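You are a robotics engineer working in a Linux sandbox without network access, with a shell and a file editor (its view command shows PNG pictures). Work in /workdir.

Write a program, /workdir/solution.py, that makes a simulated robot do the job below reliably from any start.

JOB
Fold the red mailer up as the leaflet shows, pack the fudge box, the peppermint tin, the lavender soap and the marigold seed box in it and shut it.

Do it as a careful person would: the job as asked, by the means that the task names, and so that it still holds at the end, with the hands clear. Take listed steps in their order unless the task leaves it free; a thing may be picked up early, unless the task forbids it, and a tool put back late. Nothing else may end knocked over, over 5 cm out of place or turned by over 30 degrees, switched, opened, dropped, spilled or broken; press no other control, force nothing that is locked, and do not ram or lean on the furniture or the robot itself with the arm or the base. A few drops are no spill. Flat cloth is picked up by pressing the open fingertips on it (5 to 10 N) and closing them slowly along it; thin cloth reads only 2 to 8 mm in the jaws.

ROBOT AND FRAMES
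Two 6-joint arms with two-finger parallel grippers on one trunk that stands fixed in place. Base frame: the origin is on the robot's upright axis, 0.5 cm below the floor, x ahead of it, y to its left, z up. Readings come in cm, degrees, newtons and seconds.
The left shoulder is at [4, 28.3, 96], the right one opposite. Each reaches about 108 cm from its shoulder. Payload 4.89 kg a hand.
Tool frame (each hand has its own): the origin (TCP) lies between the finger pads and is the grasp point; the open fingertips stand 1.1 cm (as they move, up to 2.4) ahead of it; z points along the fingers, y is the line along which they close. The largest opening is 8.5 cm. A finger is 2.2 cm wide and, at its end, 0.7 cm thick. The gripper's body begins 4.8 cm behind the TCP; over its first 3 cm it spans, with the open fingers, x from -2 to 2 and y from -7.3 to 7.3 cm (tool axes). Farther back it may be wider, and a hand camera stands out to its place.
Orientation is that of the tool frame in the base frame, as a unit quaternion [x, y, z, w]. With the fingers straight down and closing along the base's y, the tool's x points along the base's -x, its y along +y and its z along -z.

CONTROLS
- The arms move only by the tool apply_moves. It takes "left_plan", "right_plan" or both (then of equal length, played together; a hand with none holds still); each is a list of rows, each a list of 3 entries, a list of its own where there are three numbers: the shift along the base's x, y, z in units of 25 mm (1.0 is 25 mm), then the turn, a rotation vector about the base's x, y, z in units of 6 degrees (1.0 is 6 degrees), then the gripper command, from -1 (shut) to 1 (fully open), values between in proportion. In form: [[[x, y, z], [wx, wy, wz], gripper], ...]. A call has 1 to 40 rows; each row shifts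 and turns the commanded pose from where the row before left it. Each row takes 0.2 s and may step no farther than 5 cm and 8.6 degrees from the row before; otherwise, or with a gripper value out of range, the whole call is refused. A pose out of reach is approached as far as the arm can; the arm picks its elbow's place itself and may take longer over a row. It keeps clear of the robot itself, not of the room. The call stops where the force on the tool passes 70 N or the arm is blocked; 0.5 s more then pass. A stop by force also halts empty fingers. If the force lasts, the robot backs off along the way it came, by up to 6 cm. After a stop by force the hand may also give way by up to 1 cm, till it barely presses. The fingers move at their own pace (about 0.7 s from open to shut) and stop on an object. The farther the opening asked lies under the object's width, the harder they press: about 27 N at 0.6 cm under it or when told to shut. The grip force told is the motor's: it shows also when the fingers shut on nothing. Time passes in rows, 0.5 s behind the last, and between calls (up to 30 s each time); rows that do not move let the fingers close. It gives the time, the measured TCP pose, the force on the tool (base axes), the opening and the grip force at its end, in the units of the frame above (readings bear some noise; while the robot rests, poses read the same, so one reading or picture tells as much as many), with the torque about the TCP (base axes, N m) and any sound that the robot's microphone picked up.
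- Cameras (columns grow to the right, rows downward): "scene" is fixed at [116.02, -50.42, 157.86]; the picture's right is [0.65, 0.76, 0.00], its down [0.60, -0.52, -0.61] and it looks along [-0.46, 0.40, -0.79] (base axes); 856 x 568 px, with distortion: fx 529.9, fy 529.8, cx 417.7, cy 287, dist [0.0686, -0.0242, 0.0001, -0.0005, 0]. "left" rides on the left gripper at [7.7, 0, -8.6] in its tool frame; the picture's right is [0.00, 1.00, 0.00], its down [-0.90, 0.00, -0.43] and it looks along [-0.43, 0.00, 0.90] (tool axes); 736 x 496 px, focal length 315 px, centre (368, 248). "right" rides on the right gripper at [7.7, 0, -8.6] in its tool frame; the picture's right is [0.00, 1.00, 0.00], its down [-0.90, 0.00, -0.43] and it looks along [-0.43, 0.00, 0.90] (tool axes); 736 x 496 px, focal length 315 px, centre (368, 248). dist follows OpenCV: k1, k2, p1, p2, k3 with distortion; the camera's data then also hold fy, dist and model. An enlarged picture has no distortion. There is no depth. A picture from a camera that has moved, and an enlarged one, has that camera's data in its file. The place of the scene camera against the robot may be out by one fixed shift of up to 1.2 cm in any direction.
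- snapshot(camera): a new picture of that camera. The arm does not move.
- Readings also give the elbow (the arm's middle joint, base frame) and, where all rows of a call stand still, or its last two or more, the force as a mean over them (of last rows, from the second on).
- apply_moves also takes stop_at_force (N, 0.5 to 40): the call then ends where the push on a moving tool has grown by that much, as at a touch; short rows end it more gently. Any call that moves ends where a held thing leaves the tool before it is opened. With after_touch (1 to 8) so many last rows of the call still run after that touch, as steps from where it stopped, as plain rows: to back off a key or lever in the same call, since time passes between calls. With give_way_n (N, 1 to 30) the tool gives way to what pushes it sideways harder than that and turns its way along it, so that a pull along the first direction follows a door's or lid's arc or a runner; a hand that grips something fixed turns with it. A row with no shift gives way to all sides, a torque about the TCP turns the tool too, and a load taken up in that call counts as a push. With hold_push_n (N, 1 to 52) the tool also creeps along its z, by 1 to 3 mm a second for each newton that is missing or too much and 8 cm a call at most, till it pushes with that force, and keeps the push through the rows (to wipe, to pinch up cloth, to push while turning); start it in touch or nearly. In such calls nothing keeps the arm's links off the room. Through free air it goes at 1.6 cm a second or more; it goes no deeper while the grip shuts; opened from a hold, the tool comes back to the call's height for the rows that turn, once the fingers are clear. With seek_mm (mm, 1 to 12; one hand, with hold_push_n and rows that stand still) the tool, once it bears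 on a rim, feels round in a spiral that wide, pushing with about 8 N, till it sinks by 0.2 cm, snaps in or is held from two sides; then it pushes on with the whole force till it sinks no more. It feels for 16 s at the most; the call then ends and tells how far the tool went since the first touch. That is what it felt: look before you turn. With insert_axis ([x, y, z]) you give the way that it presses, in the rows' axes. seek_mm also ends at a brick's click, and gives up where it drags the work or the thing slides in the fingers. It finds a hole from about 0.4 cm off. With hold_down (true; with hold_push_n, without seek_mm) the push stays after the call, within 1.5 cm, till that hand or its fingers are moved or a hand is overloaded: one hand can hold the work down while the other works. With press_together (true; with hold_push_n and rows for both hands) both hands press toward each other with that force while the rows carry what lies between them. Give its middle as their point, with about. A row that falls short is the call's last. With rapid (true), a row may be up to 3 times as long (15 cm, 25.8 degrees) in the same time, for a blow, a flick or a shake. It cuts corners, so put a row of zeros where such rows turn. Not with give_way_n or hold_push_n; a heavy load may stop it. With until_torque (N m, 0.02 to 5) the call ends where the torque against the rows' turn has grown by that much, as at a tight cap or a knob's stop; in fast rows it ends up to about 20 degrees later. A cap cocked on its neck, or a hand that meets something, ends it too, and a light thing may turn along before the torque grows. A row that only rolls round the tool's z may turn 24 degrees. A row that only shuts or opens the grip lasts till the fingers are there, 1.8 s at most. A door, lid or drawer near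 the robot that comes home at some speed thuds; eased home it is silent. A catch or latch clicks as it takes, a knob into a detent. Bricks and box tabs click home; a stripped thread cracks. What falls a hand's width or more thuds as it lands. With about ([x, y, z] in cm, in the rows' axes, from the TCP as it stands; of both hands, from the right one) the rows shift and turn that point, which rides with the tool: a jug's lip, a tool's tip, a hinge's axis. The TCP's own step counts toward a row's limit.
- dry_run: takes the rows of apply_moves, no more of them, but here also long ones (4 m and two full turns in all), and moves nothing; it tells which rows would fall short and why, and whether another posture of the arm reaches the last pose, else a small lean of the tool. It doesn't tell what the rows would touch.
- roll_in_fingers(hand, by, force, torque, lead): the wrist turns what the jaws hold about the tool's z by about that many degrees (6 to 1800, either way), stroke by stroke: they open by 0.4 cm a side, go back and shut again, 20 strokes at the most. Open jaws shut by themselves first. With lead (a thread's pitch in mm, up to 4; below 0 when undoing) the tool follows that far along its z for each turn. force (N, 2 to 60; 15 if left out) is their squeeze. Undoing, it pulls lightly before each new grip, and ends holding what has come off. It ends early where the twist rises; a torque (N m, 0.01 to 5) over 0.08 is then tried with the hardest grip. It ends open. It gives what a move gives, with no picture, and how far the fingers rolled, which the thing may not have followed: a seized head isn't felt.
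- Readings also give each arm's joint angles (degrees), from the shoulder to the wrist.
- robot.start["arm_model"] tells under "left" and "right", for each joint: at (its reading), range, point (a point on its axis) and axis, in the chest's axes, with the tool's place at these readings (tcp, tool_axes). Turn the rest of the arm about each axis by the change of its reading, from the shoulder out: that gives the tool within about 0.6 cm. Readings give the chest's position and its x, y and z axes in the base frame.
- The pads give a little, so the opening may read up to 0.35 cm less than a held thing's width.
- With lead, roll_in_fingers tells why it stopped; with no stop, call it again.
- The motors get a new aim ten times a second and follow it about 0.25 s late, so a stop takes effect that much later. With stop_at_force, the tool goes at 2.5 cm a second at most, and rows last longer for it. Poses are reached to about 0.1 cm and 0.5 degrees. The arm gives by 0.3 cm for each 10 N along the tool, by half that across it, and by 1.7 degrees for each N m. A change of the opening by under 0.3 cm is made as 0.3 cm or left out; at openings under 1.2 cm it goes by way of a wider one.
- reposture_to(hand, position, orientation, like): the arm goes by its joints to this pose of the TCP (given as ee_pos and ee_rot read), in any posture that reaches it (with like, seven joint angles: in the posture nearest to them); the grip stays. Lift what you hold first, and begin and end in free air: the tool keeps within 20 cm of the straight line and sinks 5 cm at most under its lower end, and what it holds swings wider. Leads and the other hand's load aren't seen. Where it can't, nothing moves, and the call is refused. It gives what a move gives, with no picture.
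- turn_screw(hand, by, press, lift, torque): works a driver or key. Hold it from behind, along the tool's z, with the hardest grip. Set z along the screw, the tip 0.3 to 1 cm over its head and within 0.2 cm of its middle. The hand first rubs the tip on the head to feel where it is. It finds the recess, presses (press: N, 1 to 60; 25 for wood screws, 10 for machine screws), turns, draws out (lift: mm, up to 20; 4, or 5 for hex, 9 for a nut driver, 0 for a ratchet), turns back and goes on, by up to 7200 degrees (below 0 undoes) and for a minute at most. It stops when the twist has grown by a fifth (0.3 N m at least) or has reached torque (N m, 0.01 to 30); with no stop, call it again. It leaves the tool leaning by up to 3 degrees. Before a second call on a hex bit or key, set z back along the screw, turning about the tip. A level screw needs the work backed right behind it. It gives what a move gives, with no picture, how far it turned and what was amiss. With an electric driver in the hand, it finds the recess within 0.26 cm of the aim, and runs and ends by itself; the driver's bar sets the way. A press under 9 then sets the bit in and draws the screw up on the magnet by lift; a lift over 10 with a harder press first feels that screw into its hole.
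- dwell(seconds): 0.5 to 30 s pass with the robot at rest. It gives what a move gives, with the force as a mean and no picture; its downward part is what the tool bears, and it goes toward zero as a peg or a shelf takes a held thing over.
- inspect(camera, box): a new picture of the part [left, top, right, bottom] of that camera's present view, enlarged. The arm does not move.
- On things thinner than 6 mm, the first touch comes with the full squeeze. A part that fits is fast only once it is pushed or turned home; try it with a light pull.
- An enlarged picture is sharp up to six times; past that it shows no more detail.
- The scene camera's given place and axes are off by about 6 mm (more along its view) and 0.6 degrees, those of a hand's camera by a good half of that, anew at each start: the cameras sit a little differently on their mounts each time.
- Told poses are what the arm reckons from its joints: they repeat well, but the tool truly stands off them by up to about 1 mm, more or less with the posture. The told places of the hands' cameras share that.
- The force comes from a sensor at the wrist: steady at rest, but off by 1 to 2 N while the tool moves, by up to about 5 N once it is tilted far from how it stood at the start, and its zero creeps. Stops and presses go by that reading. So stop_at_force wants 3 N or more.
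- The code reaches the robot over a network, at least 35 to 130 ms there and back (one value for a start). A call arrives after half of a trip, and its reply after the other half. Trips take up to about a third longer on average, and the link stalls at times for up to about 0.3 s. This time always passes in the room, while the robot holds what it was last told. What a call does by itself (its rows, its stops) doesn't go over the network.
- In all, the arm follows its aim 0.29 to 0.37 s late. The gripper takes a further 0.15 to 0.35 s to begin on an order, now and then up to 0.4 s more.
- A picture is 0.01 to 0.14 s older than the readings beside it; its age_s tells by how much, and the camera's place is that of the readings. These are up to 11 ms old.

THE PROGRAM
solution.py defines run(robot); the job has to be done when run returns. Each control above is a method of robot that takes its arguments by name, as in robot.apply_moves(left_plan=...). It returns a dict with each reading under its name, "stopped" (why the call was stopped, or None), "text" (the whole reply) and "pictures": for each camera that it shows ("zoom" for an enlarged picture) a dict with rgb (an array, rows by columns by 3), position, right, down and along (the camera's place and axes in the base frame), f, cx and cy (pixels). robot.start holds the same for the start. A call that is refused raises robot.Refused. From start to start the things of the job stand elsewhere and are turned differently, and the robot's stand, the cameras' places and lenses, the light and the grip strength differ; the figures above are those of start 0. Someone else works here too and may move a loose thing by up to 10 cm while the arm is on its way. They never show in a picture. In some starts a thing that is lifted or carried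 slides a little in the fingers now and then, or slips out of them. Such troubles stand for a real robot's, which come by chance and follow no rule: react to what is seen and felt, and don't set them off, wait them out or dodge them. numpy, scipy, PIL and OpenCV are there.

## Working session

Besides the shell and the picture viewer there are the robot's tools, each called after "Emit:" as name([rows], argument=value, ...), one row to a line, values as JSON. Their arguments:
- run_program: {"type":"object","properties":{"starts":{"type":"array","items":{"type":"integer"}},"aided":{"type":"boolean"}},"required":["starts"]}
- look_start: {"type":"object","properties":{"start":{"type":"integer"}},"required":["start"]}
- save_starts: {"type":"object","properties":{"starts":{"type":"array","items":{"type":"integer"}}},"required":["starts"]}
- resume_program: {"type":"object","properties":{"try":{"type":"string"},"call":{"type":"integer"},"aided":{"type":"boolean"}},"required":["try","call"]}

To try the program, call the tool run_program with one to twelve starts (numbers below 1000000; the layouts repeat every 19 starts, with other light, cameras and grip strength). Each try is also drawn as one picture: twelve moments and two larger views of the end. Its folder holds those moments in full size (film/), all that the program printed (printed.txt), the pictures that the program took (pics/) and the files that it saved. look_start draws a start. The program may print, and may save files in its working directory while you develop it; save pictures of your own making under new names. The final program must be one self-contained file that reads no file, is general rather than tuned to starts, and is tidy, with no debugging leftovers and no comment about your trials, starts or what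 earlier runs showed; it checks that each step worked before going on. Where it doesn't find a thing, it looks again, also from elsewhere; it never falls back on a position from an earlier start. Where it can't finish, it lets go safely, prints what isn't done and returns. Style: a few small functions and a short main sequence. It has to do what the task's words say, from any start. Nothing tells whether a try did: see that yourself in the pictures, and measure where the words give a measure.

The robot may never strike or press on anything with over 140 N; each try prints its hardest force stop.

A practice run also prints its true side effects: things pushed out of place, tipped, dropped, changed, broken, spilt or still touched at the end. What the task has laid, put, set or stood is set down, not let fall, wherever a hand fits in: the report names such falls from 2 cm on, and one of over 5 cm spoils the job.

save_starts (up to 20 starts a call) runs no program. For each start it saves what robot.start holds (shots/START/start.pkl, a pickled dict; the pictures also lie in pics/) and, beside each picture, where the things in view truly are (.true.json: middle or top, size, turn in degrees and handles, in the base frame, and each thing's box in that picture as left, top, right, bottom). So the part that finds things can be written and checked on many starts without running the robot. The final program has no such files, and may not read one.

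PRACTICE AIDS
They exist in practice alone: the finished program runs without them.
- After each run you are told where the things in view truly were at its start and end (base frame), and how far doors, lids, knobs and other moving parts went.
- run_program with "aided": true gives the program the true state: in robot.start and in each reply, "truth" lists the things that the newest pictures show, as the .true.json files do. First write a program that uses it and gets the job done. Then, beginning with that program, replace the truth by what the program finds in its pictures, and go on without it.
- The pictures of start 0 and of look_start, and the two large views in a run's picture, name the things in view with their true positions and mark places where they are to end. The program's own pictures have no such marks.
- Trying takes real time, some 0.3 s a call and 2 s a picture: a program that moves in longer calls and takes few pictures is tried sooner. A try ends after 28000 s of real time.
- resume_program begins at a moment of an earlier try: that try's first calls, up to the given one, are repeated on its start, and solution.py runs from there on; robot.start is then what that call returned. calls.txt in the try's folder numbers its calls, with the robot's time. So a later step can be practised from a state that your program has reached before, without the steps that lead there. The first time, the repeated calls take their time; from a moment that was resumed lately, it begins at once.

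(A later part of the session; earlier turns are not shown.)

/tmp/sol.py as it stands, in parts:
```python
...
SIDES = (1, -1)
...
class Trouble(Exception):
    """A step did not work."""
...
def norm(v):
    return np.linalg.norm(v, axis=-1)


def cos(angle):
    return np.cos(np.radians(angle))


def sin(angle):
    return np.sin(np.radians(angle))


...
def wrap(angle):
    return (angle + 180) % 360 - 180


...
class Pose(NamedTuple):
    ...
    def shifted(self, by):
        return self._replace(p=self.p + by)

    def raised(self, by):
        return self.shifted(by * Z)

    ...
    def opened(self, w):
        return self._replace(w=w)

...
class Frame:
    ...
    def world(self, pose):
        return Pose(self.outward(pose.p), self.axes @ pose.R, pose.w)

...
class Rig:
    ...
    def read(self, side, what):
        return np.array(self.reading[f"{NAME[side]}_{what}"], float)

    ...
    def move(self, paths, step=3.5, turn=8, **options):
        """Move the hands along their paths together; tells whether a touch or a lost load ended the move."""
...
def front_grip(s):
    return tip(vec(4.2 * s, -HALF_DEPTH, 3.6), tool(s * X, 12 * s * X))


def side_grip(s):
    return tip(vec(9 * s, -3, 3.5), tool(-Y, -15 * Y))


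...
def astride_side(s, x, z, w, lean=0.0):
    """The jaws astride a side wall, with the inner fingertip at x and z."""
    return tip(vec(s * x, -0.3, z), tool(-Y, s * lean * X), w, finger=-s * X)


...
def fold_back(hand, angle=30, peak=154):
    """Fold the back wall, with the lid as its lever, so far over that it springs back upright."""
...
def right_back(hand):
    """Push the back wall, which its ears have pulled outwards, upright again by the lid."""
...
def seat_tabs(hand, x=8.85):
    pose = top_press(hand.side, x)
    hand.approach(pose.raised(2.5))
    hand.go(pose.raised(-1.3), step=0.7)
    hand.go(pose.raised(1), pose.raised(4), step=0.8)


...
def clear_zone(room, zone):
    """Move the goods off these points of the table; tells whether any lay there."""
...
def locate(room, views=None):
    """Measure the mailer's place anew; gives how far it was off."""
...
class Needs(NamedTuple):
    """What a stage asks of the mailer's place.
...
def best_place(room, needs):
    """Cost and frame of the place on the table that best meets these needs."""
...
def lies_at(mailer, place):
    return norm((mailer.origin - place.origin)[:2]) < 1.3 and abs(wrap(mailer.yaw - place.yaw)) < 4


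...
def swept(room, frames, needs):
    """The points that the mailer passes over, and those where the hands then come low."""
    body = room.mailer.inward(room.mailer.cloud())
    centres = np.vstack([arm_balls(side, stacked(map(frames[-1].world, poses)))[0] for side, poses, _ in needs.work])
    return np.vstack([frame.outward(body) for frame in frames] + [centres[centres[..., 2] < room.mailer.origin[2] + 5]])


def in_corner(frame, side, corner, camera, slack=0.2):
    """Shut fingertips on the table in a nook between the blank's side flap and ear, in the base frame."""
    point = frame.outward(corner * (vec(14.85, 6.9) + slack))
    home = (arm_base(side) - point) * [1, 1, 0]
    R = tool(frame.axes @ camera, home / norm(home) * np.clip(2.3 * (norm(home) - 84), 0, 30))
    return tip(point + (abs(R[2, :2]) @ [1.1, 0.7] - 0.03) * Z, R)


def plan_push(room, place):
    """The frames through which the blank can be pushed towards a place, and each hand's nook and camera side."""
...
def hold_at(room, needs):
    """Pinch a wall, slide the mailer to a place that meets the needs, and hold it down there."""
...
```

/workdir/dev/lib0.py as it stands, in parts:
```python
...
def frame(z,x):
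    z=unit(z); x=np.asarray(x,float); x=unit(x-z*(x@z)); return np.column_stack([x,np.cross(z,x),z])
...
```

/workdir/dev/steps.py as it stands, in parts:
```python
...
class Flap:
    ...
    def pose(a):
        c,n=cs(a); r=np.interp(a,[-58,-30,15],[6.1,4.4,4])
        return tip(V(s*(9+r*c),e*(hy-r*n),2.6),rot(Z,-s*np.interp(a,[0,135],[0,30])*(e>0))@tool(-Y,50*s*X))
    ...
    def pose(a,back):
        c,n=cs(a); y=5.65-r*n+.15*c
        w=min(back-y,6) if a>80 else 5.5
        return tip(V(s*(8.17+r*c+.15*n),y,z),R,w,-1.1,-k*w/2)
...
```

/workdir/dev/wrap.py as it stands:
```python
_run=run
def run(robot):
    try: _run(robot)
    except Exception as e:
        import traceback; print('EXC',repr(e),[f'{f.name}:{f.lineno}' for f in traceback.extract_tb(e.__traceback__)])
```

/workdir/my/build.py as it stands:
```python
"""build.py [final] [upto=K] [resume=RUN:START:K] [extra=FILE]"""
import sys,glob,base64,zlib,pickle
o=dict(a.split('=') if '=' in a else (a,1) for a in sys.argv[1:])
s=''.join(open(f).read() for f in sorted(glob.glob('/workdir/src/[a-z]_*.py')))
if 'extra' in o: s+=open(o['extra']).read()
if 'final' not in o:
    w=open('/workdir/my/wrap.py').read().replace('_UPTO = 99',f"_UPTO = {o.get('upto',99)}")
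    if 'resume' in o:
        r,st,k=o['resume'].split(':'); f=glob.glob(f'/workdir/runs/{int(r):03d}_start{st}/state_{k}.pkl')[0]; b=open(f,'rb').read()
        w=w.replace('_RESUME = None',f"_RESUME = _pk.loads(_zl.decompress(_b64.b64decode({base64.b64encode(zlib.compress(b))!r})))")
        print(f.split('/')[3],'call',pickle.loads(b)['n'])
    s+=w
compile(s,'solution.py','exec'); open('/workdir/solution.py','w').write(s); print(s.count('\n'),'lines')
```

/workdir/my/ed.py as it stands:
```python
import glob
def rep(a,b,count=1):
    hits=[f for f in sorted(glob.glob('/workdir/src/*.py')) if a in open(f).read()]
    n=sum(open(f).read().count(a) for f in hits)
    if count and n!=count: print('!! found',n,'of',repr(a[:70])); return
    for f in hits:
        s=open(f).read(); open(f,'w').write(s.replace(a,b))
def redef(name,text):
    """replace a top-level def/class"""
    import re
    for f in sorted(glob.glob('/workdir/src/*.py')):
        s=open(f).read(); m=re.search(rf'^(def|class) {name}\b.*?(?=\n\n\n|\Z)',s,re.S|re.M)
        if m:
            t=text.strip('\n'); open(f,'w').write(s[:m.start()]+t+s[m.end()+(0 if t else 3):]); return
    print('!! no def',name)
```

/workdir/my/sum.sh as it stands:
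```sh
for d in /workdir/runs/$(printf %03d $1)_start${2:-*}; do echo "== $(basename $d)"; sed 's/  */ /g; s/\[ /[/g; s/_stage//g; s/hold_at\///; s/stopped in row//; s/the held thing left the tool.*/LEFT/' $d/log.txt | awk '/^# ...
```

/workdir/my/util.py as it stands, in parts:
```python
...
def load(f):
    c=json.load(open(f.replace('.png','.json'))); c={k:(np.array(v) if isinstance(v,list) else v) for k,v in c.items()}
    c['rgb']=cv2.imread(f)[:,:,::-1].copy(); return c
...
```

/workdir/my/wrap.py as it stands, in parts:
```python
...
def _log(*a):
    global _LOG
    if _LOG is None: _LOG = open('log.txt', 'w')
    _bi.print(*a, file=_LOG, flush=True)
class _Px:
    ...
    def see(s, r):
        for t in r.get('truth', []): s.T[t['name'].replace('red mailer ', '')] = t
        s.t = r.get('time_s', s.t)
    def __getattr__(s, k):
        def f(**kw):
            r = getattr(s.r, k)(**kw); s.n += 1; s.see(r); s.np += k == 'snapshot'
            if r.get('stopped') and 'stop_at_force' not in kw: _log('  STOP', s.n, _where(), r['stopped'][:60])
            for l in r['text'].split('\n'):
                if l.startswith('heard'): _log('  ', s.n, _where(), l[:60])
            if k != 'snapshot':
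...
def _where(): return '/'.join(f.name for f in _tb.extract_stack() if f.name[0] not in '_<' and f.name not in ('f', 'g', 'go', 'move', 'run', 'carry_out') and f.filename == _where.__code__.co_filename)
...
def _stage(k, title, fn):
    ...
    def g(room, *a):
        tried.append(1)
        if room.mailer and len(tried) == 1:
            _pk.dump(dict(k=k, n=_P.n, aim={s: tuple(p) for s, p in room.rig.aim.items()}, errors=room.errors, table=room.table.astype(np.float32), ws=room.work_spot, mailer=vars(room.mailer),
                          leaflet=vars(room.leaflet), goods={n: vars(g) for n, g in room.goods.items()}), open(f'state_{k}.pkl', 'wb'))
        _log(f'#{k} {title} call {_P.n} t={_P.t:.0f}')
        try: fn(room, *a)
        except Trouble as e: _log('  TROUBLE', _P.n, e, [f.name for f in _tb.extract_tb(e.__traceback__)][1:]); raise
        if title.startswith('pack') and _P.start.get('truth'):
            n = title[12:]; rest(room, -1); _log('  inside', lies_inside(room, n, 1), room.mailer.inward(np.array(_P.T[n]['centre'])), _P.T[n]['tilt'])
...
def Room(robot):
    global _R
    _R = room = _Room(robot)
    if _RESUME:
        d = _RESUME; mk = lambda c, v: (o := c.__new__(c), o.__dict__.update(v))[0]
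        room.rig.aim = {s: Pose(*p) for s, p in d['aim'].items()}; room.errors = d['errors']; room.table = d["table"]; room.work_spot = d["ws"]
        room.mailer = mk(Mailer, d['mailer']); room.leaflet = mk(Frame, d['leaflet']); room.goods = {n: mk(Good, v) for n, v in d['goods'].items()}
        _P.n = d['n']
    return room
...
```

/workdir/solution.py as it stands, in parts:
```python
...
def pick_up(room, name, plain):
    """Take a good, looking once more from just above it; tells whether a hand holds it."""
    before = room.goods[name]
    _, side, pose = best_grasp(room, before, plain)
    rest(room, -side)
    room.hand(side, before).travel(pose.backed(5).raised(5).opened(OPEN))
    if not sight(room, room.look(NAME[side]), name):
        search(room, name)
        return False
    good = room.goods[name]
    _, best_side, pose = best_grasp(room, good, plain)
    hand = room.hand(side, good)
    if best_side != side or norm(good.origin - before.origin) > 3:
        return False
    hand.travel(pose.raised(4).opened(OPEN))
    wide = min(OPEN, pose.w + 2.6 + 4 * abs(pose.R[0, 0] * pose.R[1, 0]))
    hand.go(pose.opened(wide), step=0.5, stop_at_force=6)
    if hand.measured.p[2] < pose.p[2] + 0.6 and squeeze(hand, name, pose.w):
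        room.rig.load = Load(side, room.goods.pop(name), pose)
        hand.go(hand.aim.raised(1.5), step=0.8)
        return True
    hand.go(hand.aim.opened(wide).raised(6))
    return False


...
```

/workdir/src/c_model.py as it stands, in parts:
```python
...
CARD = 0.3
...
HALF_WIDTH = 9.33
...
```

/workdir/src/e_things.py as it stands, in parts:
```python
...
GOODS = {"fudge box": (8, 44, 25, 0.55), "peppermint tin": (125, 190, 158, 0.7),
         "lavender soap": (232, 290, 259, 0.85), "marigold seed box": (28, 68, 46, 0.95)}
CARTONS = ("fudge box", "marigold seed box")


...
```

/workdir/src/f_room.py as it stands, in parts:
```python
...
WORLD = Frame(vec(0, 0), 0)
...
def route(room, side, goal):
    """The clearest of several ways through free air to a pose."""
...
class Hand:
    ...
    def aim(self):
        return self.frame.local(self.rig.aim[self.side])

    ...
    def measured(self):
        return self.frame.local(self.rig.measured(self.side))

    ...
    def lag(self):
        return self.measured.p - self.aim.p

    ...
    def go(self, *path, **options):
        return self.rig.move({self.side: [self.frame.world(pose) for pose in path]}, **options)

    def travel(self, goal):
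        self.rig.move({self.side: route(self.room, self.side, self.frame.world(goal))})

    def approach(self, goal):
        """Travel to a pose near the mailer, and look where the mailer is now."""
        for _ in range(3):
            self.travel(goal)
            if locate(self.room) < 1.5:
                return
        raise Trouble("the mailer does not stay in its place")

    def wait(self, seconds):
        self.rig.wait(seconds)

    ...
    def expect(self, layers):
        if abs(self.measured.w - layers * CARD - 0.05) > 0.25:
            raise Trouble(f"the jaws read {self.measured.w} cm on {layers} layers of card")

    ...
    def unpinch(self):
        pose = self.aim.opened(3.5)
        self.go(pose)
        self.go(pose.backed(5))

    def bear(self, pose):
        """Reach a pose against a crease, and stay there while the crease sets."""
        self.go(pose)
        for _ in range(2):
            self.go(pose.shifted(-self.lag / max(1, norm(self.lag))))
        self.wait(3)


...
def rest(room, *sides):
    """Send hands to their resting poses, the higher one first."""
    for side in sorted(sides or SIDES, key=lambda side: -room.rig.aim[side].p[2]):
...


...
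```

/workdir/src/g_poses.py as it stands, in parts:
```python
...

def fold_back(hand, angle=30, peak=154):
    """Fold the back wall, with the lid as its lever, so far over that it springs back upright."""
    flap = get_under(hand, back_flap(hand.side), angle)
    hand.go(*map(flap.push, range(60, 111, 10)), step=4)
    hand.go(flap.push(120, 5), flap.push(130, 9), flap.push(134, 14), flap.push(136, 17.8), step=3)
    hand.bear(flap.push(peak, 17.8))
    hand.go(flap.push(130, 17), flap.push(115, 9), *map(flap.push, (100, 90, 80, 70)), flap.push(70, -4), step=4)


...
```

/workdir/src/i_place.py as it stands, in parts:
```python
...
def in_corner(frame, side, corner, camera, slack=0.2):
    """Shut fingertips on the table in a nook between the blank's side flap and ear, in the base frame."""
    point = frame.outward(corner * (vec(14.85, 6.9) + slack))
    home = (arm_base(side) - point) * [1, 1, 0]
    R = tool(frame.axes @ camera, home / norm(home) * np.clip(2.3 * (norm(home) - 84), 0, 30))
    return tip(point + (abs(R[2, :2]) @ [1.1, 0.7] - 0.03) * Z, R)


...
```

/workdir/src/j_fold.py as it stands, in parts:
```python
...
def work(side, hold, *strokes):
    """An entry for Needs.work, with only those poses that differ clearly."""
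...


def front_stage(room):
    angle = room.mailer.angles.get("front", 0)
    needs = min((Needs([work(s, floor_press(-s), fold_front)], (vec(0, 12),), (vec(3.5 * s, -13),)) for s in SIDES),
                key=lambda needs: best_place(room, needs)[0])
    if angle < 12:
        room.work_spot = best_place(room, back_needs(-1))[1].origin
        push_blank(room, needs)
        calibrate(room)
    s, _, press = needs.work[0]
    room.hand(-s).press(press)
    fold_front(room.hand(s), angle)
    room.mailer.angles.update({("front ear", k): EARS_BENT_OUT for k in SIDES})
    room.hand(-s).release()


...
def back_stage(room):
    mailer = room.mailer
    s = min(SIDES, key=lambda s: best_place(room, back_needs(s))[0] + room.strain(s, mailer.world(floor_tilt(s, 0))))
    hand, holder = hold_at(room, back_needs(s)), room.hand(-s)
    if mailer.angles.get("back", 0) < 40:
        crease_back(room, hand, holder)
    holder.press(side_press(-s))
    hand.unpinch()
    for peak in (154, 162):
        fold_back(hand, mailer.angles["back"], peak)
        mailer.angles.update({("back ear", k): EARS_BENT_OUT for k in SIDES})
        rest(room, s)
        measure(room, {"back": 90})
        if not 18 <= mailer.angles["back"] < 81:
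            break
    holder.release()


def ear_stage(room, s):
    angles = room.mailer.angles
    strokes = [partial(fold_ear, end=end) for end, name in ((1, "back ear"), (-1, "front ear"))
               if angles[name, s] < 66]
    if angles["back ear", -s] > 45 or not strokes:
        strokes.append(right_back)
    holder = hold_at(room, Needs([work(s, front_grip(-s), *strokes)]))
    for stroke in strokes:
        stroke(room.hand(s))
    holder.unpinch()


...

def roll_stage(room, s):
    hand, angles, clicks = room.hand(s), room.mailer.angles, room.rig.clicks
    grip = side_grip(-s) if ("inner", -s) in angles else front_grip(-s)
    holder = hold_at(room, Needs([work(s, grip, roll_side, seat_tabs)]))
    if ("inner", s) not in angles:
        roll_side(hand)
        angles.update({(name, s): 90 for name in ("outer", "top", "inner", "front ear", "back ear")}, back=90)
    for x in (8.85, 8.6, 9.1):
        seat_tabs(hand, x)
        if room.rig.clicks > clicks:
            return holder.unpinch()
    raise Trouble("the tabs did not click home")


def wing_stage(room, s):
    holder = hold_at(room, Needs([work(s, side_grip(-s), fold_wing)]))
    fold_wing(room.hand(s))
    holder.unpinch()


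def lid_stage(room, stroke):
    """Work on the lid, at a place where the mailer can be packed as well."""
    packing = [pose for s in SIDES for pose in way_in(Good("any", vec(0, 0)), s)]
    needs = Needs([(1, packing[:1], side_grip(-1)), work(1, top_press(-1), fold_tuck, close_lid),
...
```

```bash
cd /workdir && cat > /tmp/e3.py <<'EOF'
import sys; sys.path.insert(0,'/workdir/my')
from ed import *
redef('squeeze','''
def squeeze(hand, width):
    """Close the jaws only till they press, since the cartons give; tells whether they found something."""
    wide = hand.aim
    for under in (0.33, 0.63, 0.93, 1.23):
        hand.go(wide.opened(width - under))
        hand.wait(1)
        if hand.grip > 3.5:
            return True
        hand.go(wide)
    return False
''')
rep('squeeze(hand, name, pose.w)','squeeze(hand, pose.w)')
rep('''CARTONS = ("fudge box", "marigold seed box")
''','')
rep('''        self.rig.move({self.side: route(self.room, self.side, self.frame.world(goal))})
''','''        """Go through free air, where the hand's true pose also puts right any drift of its aim."""
        self.rig.move({self.side: route(self.room, self.side, self.frame.world(goal))})
        self.wait(0.5)
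        self.rig.aim[self.side] = self.rig.measured(self.side).opened(goal.w)
''')
rep('''        """Reach a pose against a crease, and stay there while the crease sets."""
        self.go(pose)
        for _ in range(2):
            self.go(pose.shifted(-self.lag / max(1, norm(self.lag))))
        self.wait(3)
''','''        """Bear down on a wall till it has given way to this pose, and stay there while its crease sets."""
        self.go(pose)
        for _ in range(12):
            self.go(pose.shifted(-self.lag / max(1, norm(self.lag))))
            self.wait(1)
            if self.measured.p[2] < pose.p[2] + 0.1:
                break
        self.wait(2)
''')
rep('def fold_back(hand, angle=30, peak=154):','def fold_back(hand, angle=30, peak=157):')
rep('for peak in (154, 162):','for peak in (157, 163):')
rep('''mailer.angles["back"] < 81''','''mailer.angles["back"] < 87''')
redef('push_blank','''
def push_along(room, frames, nooks):
    """Feel for the table in both nooks, and push the blank through the frames for as long as it keeps up."""
    def follow(way, slack, step):
        rig.move({side: [in_corner(frame, *nook, slack).raised(depth[side]) for frame in way]
                  for side, nook in nooks.items()}, step=step)

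    rig, mailer, depth = room.rig, room.mailer, dict.fromkeys(SIDES, -0.3)
    follow([mailer], 0.9, 0.6)
    depth = {side: room.hand(side).lag[2] - 0.37 for side in SIDES}
    follow([mailer], 0.2, 0.6)
    for part in np.array_split(frames, 1 + len(frames) // 7):
        follow(part, 0.2, 2)
        mailer.origin, mailer.yaw = part[-1].origin, part[-1].yaw
        if locate(room) > 3:
            break
    depth = dict.fromkeys(SIDES, 0.2)
    follow(part[-1:], 0.7, 2)
    rig.move({side: [rig.aim[side].raised(6)] for side in SIDES})


def push_blank(room, needs):
    """Slide the flat blank between the fingertips of both hands to a place that meets the needs."""
    for _ in range(8):
        place = best_place(room, needs)[1]
        if lies_at(room.mailer, place):
            clear_zone(room, swept(room, [room.mailer], needs))
            return
        frames, nooks = plan_push(room, place)
        if len(frames) < 2:
            raise Trouble("the blank is out of reach")
        clear_zone(room, swept(room, frames, needs))
        rest(room)
        for side, nook in nooks.items():
            room.hand(side, WORLD).travel(in_corner(room.mailer, *nook, 0.9).raised(3))
        if locate(room) < 0.8:
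            push_along(room, frames, nooks)
    raise Trouble("the blank could not be pushed into place")
''')
rep('(abs(R[2, :2]) @ [1.1, 0.7] - 0.03) * Z','abs(R[2, :2]) @ [1.1, 0.7] * Z')
redef('roll_side','''
def roll_side(hand, radius=11):
    """Push a side upright, roll its inner half down over the ears and squeeze the two halves together."""
    def behind(angle, reach=radius):
        return astride_side(s, HALF_WIDTH + 1.2 + reach * cos(angle), CARD / 2 + reach * sin(angle), 4.3, 15)

    s = hand.side
    hand.approach(behind(35, 15))
    hand.go(*map(behind, (35, 50, 65, 80, 90)), step=2)
    over = ((8.5, 11, 4.3, 15), (6.8, 9.5, 4, 20), (6.5, 8.2, 3.8, 20), (6.4, 7, 3.8, 15), (6.4, 5, 3.4, 5), (6.4, 1.5, 3.4, 0))
    if hand.go(*(astride_side(s, x, min(z, radius), w, lean) for x, z, w, lean in over), step=0.5, stop_at_force=12):
        raise Trouble("the side's inner half caught on something")
    hand.go(*(astride_side(s, x, 1.5, w) for x, w in ((7.5, 2.1), (8.3, 1.25), (9, 0))), step=0.3)
    hand.expect(3)
    hand.go(astride_side(s, 7.5, 1.5, 3))
    hand.go(astride_side(s, 7.5, 9, 3))
''')
redef('ear_stage','''
def ear_stage(room, s):
    strokes = [partial(fold_ear, end=end) for end, name in ((1, "back ear"), (-1, "front ear"))
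               if room.mailer.angles[name, s] < 66] or [right_back]
    holder = hold_at(room, Needs([work(s, front_grip(-s), *strokes)]))
    for stroke in strokes:
        stroke(room.hand(s))
    holder.unpinch()
''')
redef('roll_stage','''
def roll_stage(room, s):
    hand, angles, clicks = room.hand(s), room.mailer.angles, room.rig.clicks
    first = ("inner", -s) not in angles
    grip, strokes = (front_grip(-s), [right_back]) if first else (side_grip(-s), [])
    holder = hold_at(room, Needs([work(s, grip, *strokes, roll_side, seat_tabs)]))
    if angles.get(("inner", s)) != 90:
        if first:
            right_back(hand)
            angles["back"] = 90
        try:
            roll_side(hand, 7 if ("inner", s) in angles else 11)
        except Trouble:
            # A side that is let go halfway stays bent like a hook.
            angles.update({("top", s): 45, ("inner", s): 45})
            raise
        angles.update({(name, s): 90 for name in ("outer", "top", "inner", "front ear", "back ear")})
    for x in (8.85, 8.6, 9.1):
        seat_tabs(hand, x)
        if room.rig.clicks > clicks:
            return holder.unpinch()
    raise Trouble("the tabs did not click home")
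''')
s=open('/workdir/my/wrap.py').read()
s=s.replace('''        for t in r.get('truth', []): s.T[t['name'].replace('red mailer ', '')] = t
''','''        for t in r.get('truth', []):
            n = t['name'].replace('red mailer ', ''); s.T[n] = t
            if n in GOODS or 'leaflet' in n:
                c = np.array(t['centre']); o = s.old.setdefault(n, c)
                if norm(c - o) > .4:
                    s.old[n] = c
                    if not any(w in _where() for w in ('set_down', 'pack', 'squeeze')) and not (_R.rig.load and _R.rig.load.good.name == n): _log('  MOVED', s.n, _where(), n, c - o)
''')
open('/workdir/my/wrap.py','w').write(s)
s=open('/workdir/my/sum.sh').read(); open('/workdir/my/sum.sh','w').write(s.replace('/TROUBLE|','/MOVED|TROUBLE|').replace('cut -c1-210',"sed 's/Not done.*//' | cut -c1-210"))
EOF
python3 /tmp/e3.py; grep -n "click" runs/038_start10/log.txt | head; python3 my/build.py
```

```text
81:   339 roll_stage/seat_tabs heard: click, click
87:   366 roll_stage/seat_tabs heard: click, click
1850 lines
```

```bash
cd /workdir && grep -h "heard.*click" runs/0[23]*/log.txt | sed 's/  */ /g' | cut -c1-90 | tail -22
```

```text
[hold] t=345.6 d=[-1 0 10] F=[-3 -2 20] w=1.52 hold=-0.9 [0. 0. 0.1] -66.0 0 bw=91 fw=90 l
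[30] t=369.4 d=[-1 1 2] F=[-1 2 5] w=5.29 hold=20.3 [0. 0.1 0.1] -66.0 0 bw=91 l=23 rlw=80
 250 side_stage/seat_tabs heard: click, click
 292 side_stage/seat_tabs heard: click, click
 339 roll_stage/seat_tabs heard: click, click
 366 roll_stage/seat_tabs heard: click, click
```

```bash
cd /workdir && cat > /tmp/e4.py <<'EOF'
import sys; sys.path.insert(0,'/workdir/my')
from ed import *
rep('hand, angles, clicks = room.hand(s), room.mailer.angles, room.rig.clicks','hand, angles = room.hand(s), room.mailer.angles')
rep('if room.rig.clicks > clicks:','if room.rig.clicks >= (2 if first else 4):')
s=open('/workdir/my/wrap.py').read()
s=s.replace('dict(k=k, n=_P.n,','dict(k=k, n=_P.n, clicks=room.rig.clicks,').replace("        _P.n = d['n']","        _P.n = d['n']; room.rig.clicks = d.get('clicks', 0)")
open('/workdir/my/wrap.py','w').write(s)
EOF
python3 /tmp/e4.py; python3 my/build.py
```

```text
1850 lines
```

Emit:
run_program(starts=[9,1,55,2,3,4,5,6], aided=true)

```text
start 9: the program ran to its end; ended at 804 s after 456 calls; force stops 0; side effects: none; picture: runs/039_start9/film.png
truly, at the start (base frame, cm): red mailer middle [70.5, -40.2, 74.7], turned -123.0 degrees; fudge box middle [79.7, 3.7, 75.6], turned 54.0 degrees; red mailer inside top [70.8, -40.4, 74.8], turned -123.0 degrees; peppermint tin middle [75.8, -5.4, 75.5], turned -6.0 degrees; lavender soap middle [73.3, -66.4, 75.5], turned -54.0 degrees; marigold seed box middle [71.6, -81.5, 75.4], turned -171.0 degrees; red mailer right inner wall middle [59.8, -56.4, 74.7], turned to 0.0 degrees (shut 90.0, open 0.0); red mailer right wall top middle [61.7, -53.6, 74.7], turned to 0.0 degrees (shut 90.0, open 0.0); red mailer right front ear middle [56.9, -45.1, 74.7],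 turned to -0.0 degrees (shut 90.0, open 0.0); red mailer right outer wall middle [63.6, -50.7, 74.7], turned to -0.0 degrees (shut 90.0, open 0.0); red mailer right back ear middle [71.4, -54.6, 74.7], turned to 0.0 degrees (shut 90.0, open 0.0); red mailer left front ear middle [69.5, -25.9, 74.7], turned to -0.0 degrees (shut 90.0, open 0.0); red mailer front wall middle [63.1, -35.4, 74.7], turned to 0.0 degrees (shut 90.0, open 0.0)
truly, at the end (base frame, cm): red mailer middle [70.5, -6.8, 74.7], turned -80.0 degrees; fudge box middle [85.8, -74.9, 75.6], turned -22.0 degrees; red mailer inside top [70.9, -6.8, 74.8], turned -80.0 degrees; peppermint tin middle [62.0, -73.0, 75.5], turned -29.0 degrees; lavender soap middle [73.3, -66.4, 75.5], turned -54.0 degrees; marigold seed box middle [71.6, -81.5, 75.4], turned -171.0 degrees; red mailer right inner wall middle [72.7, -18.9, 83.2], turned to 1.4 degrees (shut 90.0, open 0.0)
truly, parts that move: red mailer right inner wall turns from 90 (shut) to 0 (open) degrees: 0 at the start, 0 to 9.1 on the way, 1.4 at the end; red mailer right wall top turns from 90 (shut) to 0 (open) degrees: 0 at the start, -0.4 to 96 on the way, 54 at the end; red mailer right front ear turns from 90 (shut) to 0 (open) degrees: -0 at the start, -57.5 to 159.3 on the way, 90.7 at the end; red mailer right outer wall turns from 90 (shut) to 0 (open) degrees: -0 at the start, -0.2 to 90.3 on the way, 50.9 at the end; red mailer right back ear turns from 90 (shut) to 0 (open) degrees: 0 at the start, -66.5 to 144.7 on the way, 87.2 at the end; red mailer left front ear turns from 90 (shut) to 0 (open) degrees: -0 at the start, -57.5 to 157.5 on the way, 91 at the end; red mailer front wall turns from 90 (shut) to 0 (open) degrees: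 0 at the start, 0 to 154.7 on the way, 89.4 at the end; red mailer back wall turns from 90 (shut) to 0 (open) degrees: -0 at the start, -0 to 158.7 on the way, 90.9 at the end
Stopped because the side's inner half caught on something. Not done: locking the right side, locking the left side, the right lid wing, the left lid wing, the tuck flap, packing the fudge box, packing the peppermint tin, packing the lavender soap, packing the marigold seed box, shutting the lid.

start 1: the program ran to its end; ended at 1090 s after 626 calls; force stops 0; side effects: none; picture: runs/039_start1/film.png
truly, at the start (base frame, cm): red mailer middle [72.5, -5.5, 73.9], turned -10.0 degrees; fudge box middle [33.3, 6.1, 74.8], turned 86.0 degrees; red mailer inside top [72.6, -5.1, 74.0], turned -10.0 degrees; peppermint tin middle [44.1, -11.5, 74.7], turned 99.0 degrees; lavender soap middle [96.2, 6.9, 74.8], turned 144.0 degrees; marigold seed box middle [103.5, -3.6, 74.7], turned 76.0 degrees; mailer leaflet middle [74.1, 36.5, 87.0], turned -6.0 degrees; red mailer left front ear middle [59.6, -12.0, 73.9], turned to -0.0 degrees (shut 90.0, open 0.0); red mailer left lid wing middle [65.2, 13.6, 73.9], turned to 0.0 degrees (shut 90.0, open 0.0); red mailer tuck flap middle [77.0, 19.8, 73.9], turned to -0.0 degrees (shut 90.0, open 0.0); red mailer front wall middle [70.9, -14.1, 73.9], turned to 0.0 degrees (shut 90.0, open 0.0); red mailer lid middle [75.6, 11.7, 73.9], turned to -0.0 degrees (shut 90.0, open 0.0); red mailer left back ear middle [62.7, 5.1, 73.9], turned to 0.0 degrees (shut 90.0, open 0.0); red mailer left outer wall middle [60.2, -3.3, 73.9], turned to -0.0 degrees (shut 90.0, open 0.0); red mailer back wall middle [74.0, 3.2, 73.9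], turned to -0.0 degrees (shut 90.0, open 0.0); red mailer left wall top middle [56.7, -2.7, 73.9], turned to 0.0 degrees (shut 90.0, open 0.0)
truly, at the end (base frame, cm): mailer leaflet middle [74.1, 36.5, 87.0], turned -6.0 degrees
truly, parts that move: red mailer left front ear turns from 90 (shut) to 0 (open) degrees: -0 at the start, -55.5 to 159.1 on the way, 89.5 at the end; red mailer left lid wing turns from 90 (shut) to 0 (open) degrees: 0 at the start, 0 to 153.3 on the way, 88.2 at the end; red mailer tuck flap turns from 90 (shut) to 0 (open) degrees: -0 at the start, -0 to 106.8 on the way, 88.2 at the end; red mailer front wall turns from 90 (shut) to 0 (open) degrees: 0 at the start, 0 to 154.1 on the way, 89.3 at the end; red mailer lid turns from 90 (shut) to 0 (open) degrees: -0 at the start, -8.1 to 91.4 on the way, 91.4 at the end; red mailer left back ear turns from 90 (shut) to 0 (open) degrees: 0 at the start, -60.7 to 150.5 on the way, 89.5 at the end; red mailer left outer wall turns from 90 (shut) to 0 (open) degrees: -0 at the start, -0 to 90.4 on the way, 89.6 at the end; red mailer back wall turns from 90 (shut) to 0 (open) degrees: -0 at the start, -0 to 157.5 on the way, 91 at the end

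start 55: the program ran to its end; ended at 1208 s after 676 calls; force stops 0; side effects: gift seeds broken; picture: runs/039_start55/film.png
truly, at the start (base frame, cm): red mailer middle [54.5, 0.7, 73.8], turned -109.0 degrees; fudge box middle [34.1, -12.2, 74.6], turned 161.0 degrees; red mailer inside top [54.8, 0.6, 74.0], turned -109.0 degrees; peppermint tin middle [37.5, 14.6, 74.5], turned 40.0 degrees; lavender soap middle [94.4, 14.3, 74.7], turned -48.0 degrees; marigold seed box middle [105.2, -10.5, 74.5], turned 95.0 degrees; mailer leaflet middle [72.0, 36.1, 86.9], turned -4.0 degrees; red mailer left inner wall middle [60.8, 19.0, 73.8], turned to 0.0 degrees (shut 90.0, open 0.0); red mailer left wall top middle [59.7, 15.8, 73.8], turned to 0.0 degrees (shut 90.0, open 0.0); red mailer right inner wall middle [48.1, -17.7, 73.8], turned to -0.0 degrees (shut 90.0, open 0.0); red mailer left outer wall middle [58.6, 12.5, 73.8], turned to -0.0 degrees (shut 90.0, open 0.0); red mailer left front ear middle [50.0, 14.4, 73.8], turned to -0.0 degrees (shut 90.0, open 0.0); red mailer right back ear middle [58.9, -13.0, 73.8], turned to 0.0 degrees (shut 90.0, open 0.0); red mailer right wall top middle [49.2, -14.4, 73.8], turned to -0.0 degrees (shut 90.0, open 0.0); red mailer right lid wing middle [67.5, -15.0, 73.8], turned to 0.0 degrees (shut 90.0, open 0.0); red mailer right outer wall middle [50.4, -11.1, 73.8], turned to -0.0 degrees (shut 90.0, open 0.0)
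truly, at the end (base frame, cm): mailer leaflet middle [72.0, 36.1, 86.9], turned -4.0 degrees
truly, parts that move: red mailer left inner wall turns from 90 (shut) to 0 (open) degrees: 0 at the start, 0 to 109.9 on the way, 86.1 at the end; red mailer left wall top turns from 90 (shut) to 0 (open) degrees: 0 at the start, 0 to 98.1 on the way, 94.5 at the end; red mailer right inner wall turns from 90 (shut) to 0 (open) degrees: -0 at the start, -0 to 110.8 on the way, 87.2 at the end; red mailer left outer wall turns from 90 (shut) to 0 (open) degrees: -0 at the start, -0 to 90.2 on the way, 89.6 at the end; red mailer left front ear turns from 90 (shut) to 0 (open) degrees: -0 at the start, -57.3 to 158.4 on the way, 89.5 at the end; red mailer right back ear turns from 90 (shut) to 0 (open) degrees: 0 at the start, -71.8 to 145.8 on the way, 89.5 at the end; red mailer right wall top turns from 90 (shut) to 0 (open) degrees: -0 at the start, -0.4 to 98.8 on the way, 92.2 at the end; red mailer right lid wing turns from 90 (shut) to 0 (open) degrees: 0 at the start, -2.9 to 151.6 on the way, 89 at the end

start 2: the program ran to its end; ended at 819 s after 492 calls; force stops 0; side effects: none; picture: runs/039_start2/film.png
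truly, at the start (base frame, cm): red mailer middle [69.4, -14.2, 74.6], turned -43.0 degrees; fudge box middle [42.9, 11.1, 75.5], turned 129.0 degrees; red mailer inside top [69.7, -13.9, 74.8], turned -43.0 degrees; peppermint tin middle [68.3, 14.9, 75.3], turned -149.0 degrees; lavender soap middle [91.8, -31.8, 75.4], turned -92.0 degrees; marigold seed box middle [103.8, -39.2, 75.4], turned 35.0 degrees; red mailer front wall middle [63.4, -20.6, 74.6], turned to 0.0 degrees (shut 90.0, open 0.0); red mailer right front ear middle [71.9, -28.4, 74.6], turned to -0.0 degrees (shut 90.0, open 0.0); red mailer left front ear middle [55.1, -12.7, 74.6], turned to -0.0 degrees (shut 90.0, open 0.0); red mailer right outer wall middle [78.5, -22.8, 74.6], turned to -0.0 degrees (shut 90.0, open 0.0); red mailer right wall top middle [81.1, -25.2, 74.6], turned to 0.0 degrees (shut 90.0, open 0.0); red mailer right inner wall middle [83.6, -27.5, 74.6], turned to 0.0 degrees (shut 90.0, open 0.0); red mailer left lid wing middle [73.7, 5.7, 74.6], turned to 0.0 degrees (shut 90.0, open 0.0); red mailer left back ear middle [66.9, 0.0, 74.6], turned to 0.0 degrees (shut 90.0, open 0.0); red mailer left inner wall middle [55.2, -1.0, 74.6], turned to 0.0 degrees (shut 90.0, open 0.0); red mailer left outer wall middle [60.3, -5.7, 74.6], turned to -0.0 degrees (shut 90.0, open 0.0)
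truly, at the end (base frame, cm): red mailer middle [62.0, -6.4, 74.6], turned -67.0 degrees; fudge box middle [59.9, 29.0, 75.5], turned 167.0 degrees; red mailer inside top [62.4, -6.2, 74.8], turned -67.0 degrees; peppermint tin middle [68.3, 14.9, 75.3], turned -149.0 degrees; lavender soap middle [90.2, -43.1, 75.4], turned 180.0 degrees; marigold seed box middle [103.8, -39.2, 75.4], turned 35.0 degrees; red mailer right inner wall middle [68.6, -21.8, 81.5], turned to 1.1 degrees (shut 90.0, open 0.0)
truly, parts that move: red mailer front wall turns from 90 (shut) to 0 (open) degrees: 0 at the start, 0 to 155.2 on the way, 89.8 at the end; red mailer right front ear turns from 90 (shut) to 0 (open) degrees: -0 at the start, -59.2 to 159.3 on the way, 91.1 at the end; red mailer left front ear turns from 90 (shut) to 0 (open) degrees: -0 at the start, -59.2 to 159 on the way, 91.2 at the end; red mailer right outer wall turns from 90 (shut) to 0 (open) degrees: -0 at the start, -0.6 to 88.1 on the way, 44.5 at the end; red mailer right wall top turns from 90 (shut) to 0 (open) degrees: 0 at the start, -0.5 to 14.5 on the way, 2.6 at the end; red mailer right inner wall turns from 90 (shut) to 0 (open) degrees: 0 at the start, 0 to 12.4 on the way, 1.1 at the end; red mailer left lid wing turns from 90 (shut) to 0 (open) degrees: 0 at the start, 0 to 0.2 on the way, 0.2 at the end; red mailer left back ear turns from 90 (shut) to 0 (open) degrees: 0 at the start, -69.4 to 143.8 on the way, 82.3 at the end
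Stopped because the mailer is not where it was expected. Not done: locking the right side, locking the left side, the right lid wing, the left lid wing, the tuck flap, packing the fudge box, packing the peppermint tin, packing the lavender soap, packing the marigold seed box, shutting the lid.

start 3: the program ran to its end; ended at 1075 s after 612 calls; force stops 0; side effects: none; picture: runs/039_start3/film.png
truly, at the start (base frame, cm): red mailer middle [69.7, -4.1, 73.7], turned -1.0 degrees; fudge box middle [33.9, -8.0, 74.6], turned -54.0 degrees; red mailer inside top [69.7, -3.7, 73.9], turned -1.0 degrees; peppermint tin middle [49.2, 14.8, 74.5], turned -118.0 degrees; lavender soap middle [89.2, -14.9, 74.6], turned -79.0 degrees; marigold seed box middle [101.6, 2.8, 74.4], turned -19.0 degrees; red mailer tuck flap middle [70.1, 21.6, 73.7], turned to -0.0 degrees (shut 90.0, open 0.0); red mailer lid middle [70.0, 13.4, 73.7], turned to -0.0 degrees (shut 90.0, open 0.0); red mailer left lid wing middle [59.5, 13.6, 73.7], turned to 0.0 degrees (shut 90.0, open 0.0); mailer leaflet middle [79.2, 35.0, 86.9], turned -4.0 degrees; red mailer back wall middle [69.8, 4.7, 73.7], turned to -0.0 degrees (shut 90.0, open 0.0); red mailer right lid wing middle [80.5, 13.2, 73.7], turned to 0.0 degrees (shut 90.0, open 0.0); red mailer left back ear middle [58.3, 4.8, 73.7], turned to 0.0 degrees (shut 90.0, open 0.0); red mailer right back ear middle [81.3, 4.4, 73.7], turned to 0.0 degrees (shut 90.0, open 0.0); red mailer left front ear middle [58.0, -12.5, 73.7], turned to -0.0 degrees (shut 90.0, open 0.0); red mailer front wall middle [69.5, -12.8, 73.7], turned to 0.0 degrees (shut 90.0, open 0.0)
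truly, at the end (base frame, cm): mailer leaflet middle [79.2, 35.0, 86.9], turned -4.0 degrees
truly, parts that move: red mailer tuck flap turns from 90 (shut) to 0 (open) degrees: -0 at the start, -0 to 113.1 on the way, 88.1 at the end; red mailer lid turns from 90 (shut) to 0 (open) degrees: -0 at the start, -16.3 to 91.5 on the way, 91.5 at the end; red mailer left lid wing turns from 90 (shut) to 0 (open) degrees: 0 at the start, 0 to 152.8 on the way, 88.7 at the end; red mailer back wall turns from 90 (shut) to 0 (open) degrees: -0 at the start, -0 to 161.8 on the way, 90.9 at the end; red mailer right lid wing turns from 90 (shut) to 0 (open) degrees: 0 at the start, 0 to 152.1 on the way, 89 at the end; red mailer left back ear turns from 90 (shut) to 0 (open) degrees: 0 at the start, -75.2 to 148.8 on the way, 89.5 at the end; red mailer right back ear turns from 90 (shut) to 0 (open) degrees: 0 at the start, -75.2 to 147 on the way, 89.5 at the end; red mailer left front ear turns from 90 (shut) to 0 (open) degrees: -0 at the start, -60 to 160 on the way, 89.5 at the end

start 4: the program ran to its end; ended at 1148 s after 652 calls; force stops 0; side effects: none; picture: runs/039_start4/film.png
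truly, at the start (base frame, cm): red mailer middle [66.6, -9.6, 74.7], turned -13.0 degrees; fudge box middle [34.7, -2.3, 75.6], turned 23.0 degrees; red mailer inside top [66.7, -9.2, 74.9], turned -13.0 degrees; peppermint tin middle [50.5, 12.4, 75.4], turned -73.0 degrees; lavender soap middle [94.9, 3.5, 75.6], turned -106.0 degrees; marigold seed box middle [96.2, -8.4, 75.5], turned -112.0 degrees; red mailer front wall middle [64.7, -18.1, 74.7], turned to 0.0 degrees (shut 90.0, open 0.0); red mailer left front ear middle [53.5, -15.5, 74.7], turned to -0.0 degrees (shut 90.0, open 0.0); red mailer left lid wing middle [60.2, 9.8, 74.7], turned to 0.0 degrees (shut 90.0, open 0.0); mailer leaflet middle [74.1, 35.8, 87.8], turned -6.0 degrees; red mailer tuck flap middle [72.3, 15.5, 74.7], turned to -0.0 degrees (shut 90.0, open 0.0); red mailer right front ear middle [75.9, -20.6, 74.7], turned to -0.0 degrees (shut 90.0, open 0.0); red mailer lid middle [70.5, 7.4, 74.7], turned to -0.0 degrees (shut 90.0, open 0.0); red mailer left outer wall middle [54.4, -6.8, 74.7], turned to -0.0 degrees (shut 90.0, open 0.0); red mailer left back ear middle [57.3, 1.4, 74.7], turned to 0.0 degrees (shut 90.0, open 0.0); red mailer left wall top middle [51.0, -6.0, 74.7], turned to 0.0 degrees (shut 90.0, open 0.0)
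truly, at the end (base frame, cm): mailer leaflet middle [74.1, 35.8, 87.8], turned -6.0 degrees
truly, parts that move: red mailer front wall turns from 90 (shut) to 0 (open) degrees: 0 at the start, 0 to 155.6 on the way, 89.4 at the end; red mailer left front ear turns from 90 (shut) to 0 (open) degrees: -0 at the start, -60.5 to 159.8 on the way, 89.5 at the end; red mailer left lid wing turns from 90 (shut) to 0 (open) degrees: 0 at the start, 0 to 150.2 on the way, 88.6 at the end; red mailer tuck flap turns from 90 (shut) to 0 (open) degrees: -0 at the start, -0 to 115 on the way, 88.1 at the end; red mailer right front ear turns from 90 (shut) to 0 (open) degrees: -0 at the start, -60.5 to 159.5 on the way, 89.5 at the end; red mailer lid turns from 90 (shut) to 0 (open) degrees: -0 at the start, -12.2 to 91.5 on the way, 91.5 at the end; red mailer left outer wall turns from 90 (shut) to 0 (open) degrees: -0 at the start, -0 to 90.4 on the way, 89.6 at the end; red mailer left back ear turns from 90 (shut) to 0 (open) degrees: 0 at the start, -68.8 to 148.3 on the way, 89.5 at the end

start 5: the program ran to its end; ended at 375 s after 204 calls; force stops 4, the hardest at 70 N; side effects: none; picture: runs/039_start5/film.png
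truly, at the start (base frame, cm): red mailer middle [73.9, -4.4, 74.7], turned 18.0 degrees; fudge box middle [42.8, 13.9, 75.6], turned -149.0 degrees; red mailer inside top [73.8, -4.0, 74.8], turned 18.0 degrees; peppermint tin middle [44.3, 0.2, 75.5], turned 156.0 degrees; lavender soap middle [102.8, -14.0, 75.5], turned 33.0 degrees; marigold seed box middle [101.2, -5.8, 75.5], turned -26.0 degrees; mailer leaflet middle [68.5, 36.1, 87.8], turned -1.0 degrees; red mailer tuck flap middle [65.9, 20.1, 74.7], turned to -0.0 degrees (shut 90.0, open 0.0); red mailer lid middle [68.5, 12.2, 74.7], turned to -0.0 degrees (shut 90.0, open 0.0); red mailer right lid wing middle [78.4, 15.5, 74.7], turned to 0.0 degrees (shut 90.0, open 0.0); red mailer left front ear middle [65.7, -16.2, 74.7], turned to -0.0 degrees (shut 90.0, open 0.0); red mailer left lid wing middle [58.4, 9.0, 74.7], turned to 0.0 degrees (shut 90.0, open 0.0); red mailer back wall middle [71.1, 4.0, 74.7], turned to -0.0 degrees (shut 90.0, open 0.0); red mailer right back ear middle [82.1, 7.5, 74.7], turned to 0.0 degrees (shut 90.0, open 0.0); red mailer front wall middle [76.6, -12.7, 74.7], turned to 0.0 degrees (shut 90.0, open 0.0); red mailer left outer wall middle [62.0, -8.3, 74.7], turned to -0.0 degrees (shut 90.0, open 0.0)
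truly, at the end (base frame, cm): red mailer middle [58.4, 1.1, 74.7], turned -67.0 degrees; fudge box middle [35.8, -12.8, 75.6], turned -61.0 degrees; red mailer inside top [58.8, 1.2, 74.8], turned -67.0 degrees; peppermint tin middle [33.9, 11.0, 75.5], turned 132.0 degrees; lavender soap middle [102.8, -14.0, 75.5], turned 33.0 degrees; marigold seed box middle [101.2, -5.8, 75.5], turned -26.0 degrees; mailer leaflet middle [68.5, 36.1, 87.8], turned -1.0 degrees; black piano key middle [65.8, 62.3, 75.9], turned -90.0 degrees
truly, parts that move: red mailer tuck flap turns from 90 (shut) to 0 (open) degrees: -0 at the start, -0 to -0 on the way, 0 at the end; red mailer lid turns from 90 (shut) to 0 (open) degrees: -0 at the start, -0 to -0 on the way, 0 at the end; red mailer right lid wing turns from 90 (shut) to 0 (open) degrees: 0 at the start, 0 to 0.2 on the way, 0.2 at the end; red mailer left front ear turns from 90 (shut) to 0 (open) degrees: -0 at the start, -62 to -0 on the way, -31.7 at the end; red mailer left lid wing turns from 90 (shut) to 0 (open) degrees: 0 at the start, 0 to 0 on the way, -0 at the end; red mailer back wall turns from 90 (shut) to 0 (open) degrees: -0 at the start, -0 to -0 on the way, -0 at the end; red mailer right back ear turns from 90 (shut) to 0 (open) degrees: 0 at the start, 0 to 0.4 on the way, 0.4 at the end; red mailer front wall turns from 90 (shut) to 0 (open) degrees: 0 at the start, 0 to 156 on the way, 87.5 at the end
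Stopped because an arm was held up: stopped in row 4 (left hand): the force on the tool passed its limit at 70 N (the readings are from after the stop); the commanded pose is now the measured one. Not done: the back wall, the left ears, the right ears, raising the right side, raising the left side, locking the right side, locking the left side, the right lid wing, the left lid wing, the tuck flap, packing the fudge box, packing the peppermint tin, packing the lavender soap, packing the marigold seed box, shutting the lid.

start 6: the program ran to its end; ended at 1283 s after 721 calls; force stops 0; side effects: none; picture: runs/039_start6/film.png
truly, at the start (base frame, cm): red mailer middle [70.0, -5.0, 75.1], turned -19.0 degrees; fudge box middle [45.5, 1.7, 75.9], turned 76.0 degrees; red mailer inside top [70.1, -4.7, 75.2], turned -19.0 degrees; peppermint tin middle [39.9, -15.2, 75.8], turned -154.0 degrees; lavender soap middle [97.3, -1.6, 76.0], turned -21.0 degrees; marigold seed box middle [94.3, 13.2, 75.9], turned 13.0 degrees; mailer leaflet middle [72.7, 34.2, 88.2], turned 4.0 degrees; red mailer left lid wing middle [65.6, 14.9, 75.1], turned to 0.0 degrees (shut 90.0, open 0.0); red mailer tuck flap middle [78.2, 19.3, 75.1], turned to -0.0 degrees (shut 90.0, open 0.0); red mailer left front ear middle [56.3, -9.6, 75.1], turned to -0.0 degrees (shut 90.0, open 0.0); red mailer lid middle [75.6, 11.5, 75.1], turned to -0.0 degrees (shut 90.0, open 0.0); red mailer left back ear middle [61.9, 6.8, 75.1], turned to 0.0 degrees (shut 90.0, open 0.0); red mailer front wall middle [67.2, -13.4, 75.1], turned to 0.0 degrees (shut 90.0, open 0.0); red mailer back wall middle [72.8, 3.3, 75.1], turned to -0.0 degrees (shut 90.0, open 0.0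); red mailer left outer wall middle [58.1, -1.1, 75.1], turned to -0.0 degrees (shut 90.0, open 0.0); red mailer left wall top middle [54.8, 0.1, 75.1], turned to 0.0 degrees (shut 90.0, open 0.0)
truly, at the end (base frame, cm): red mailer middle [56.1, -5.1, 75.1], turned -51.0 degrees; mailer leaflet middle [72.7, 34.2, 88.2], turned 4.0 degrees; note d piano key middle [53.5, 64.7, 75.7], turned -84.0 degrees
truly, parts that move: red mailer left lid wing turns from 90 (shut) to 0 (open) degrees: 0 at the start, 0 to 151 on the way, 89 at the end; red mailer tuck flap turns from 90 (shut) to 0 (open) degrees: -0 at the start, -0 to 107.5 on the way, 88.1 at the end; red mailer left front ear turns from 90 (shut) to 0 (open) degrees: -0 at the start, -57.7 to 158.9 on the way, 89.5 at the end; red mailer lid turns from 90 (shut) to 0 (open) degrees: -0 at the start, -7.1 to 91.4 on the way, 91.4 at the end; red mailer left back ear turns from 90 (shut) to 0 (open) degrees: 0 at the start, -57.9 to 148.9 on the way, 89.5 at the end; red mailer front wall turns from 90 (shut) to 0 (open) degrees: 0 at the start, 0 to 154.7 on the way, 89.4 at the end; red mailer back wall turns from 90 (shut) to 0 (open) degrees: -0 at the start, -0 to 156.8 on the way, 91 at the end; red mailer left outer wall turns from 90 (shut) to 0 (open) degrees: -0 at the start, -0 to 90.4 on the way, 89.6 at the end
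```

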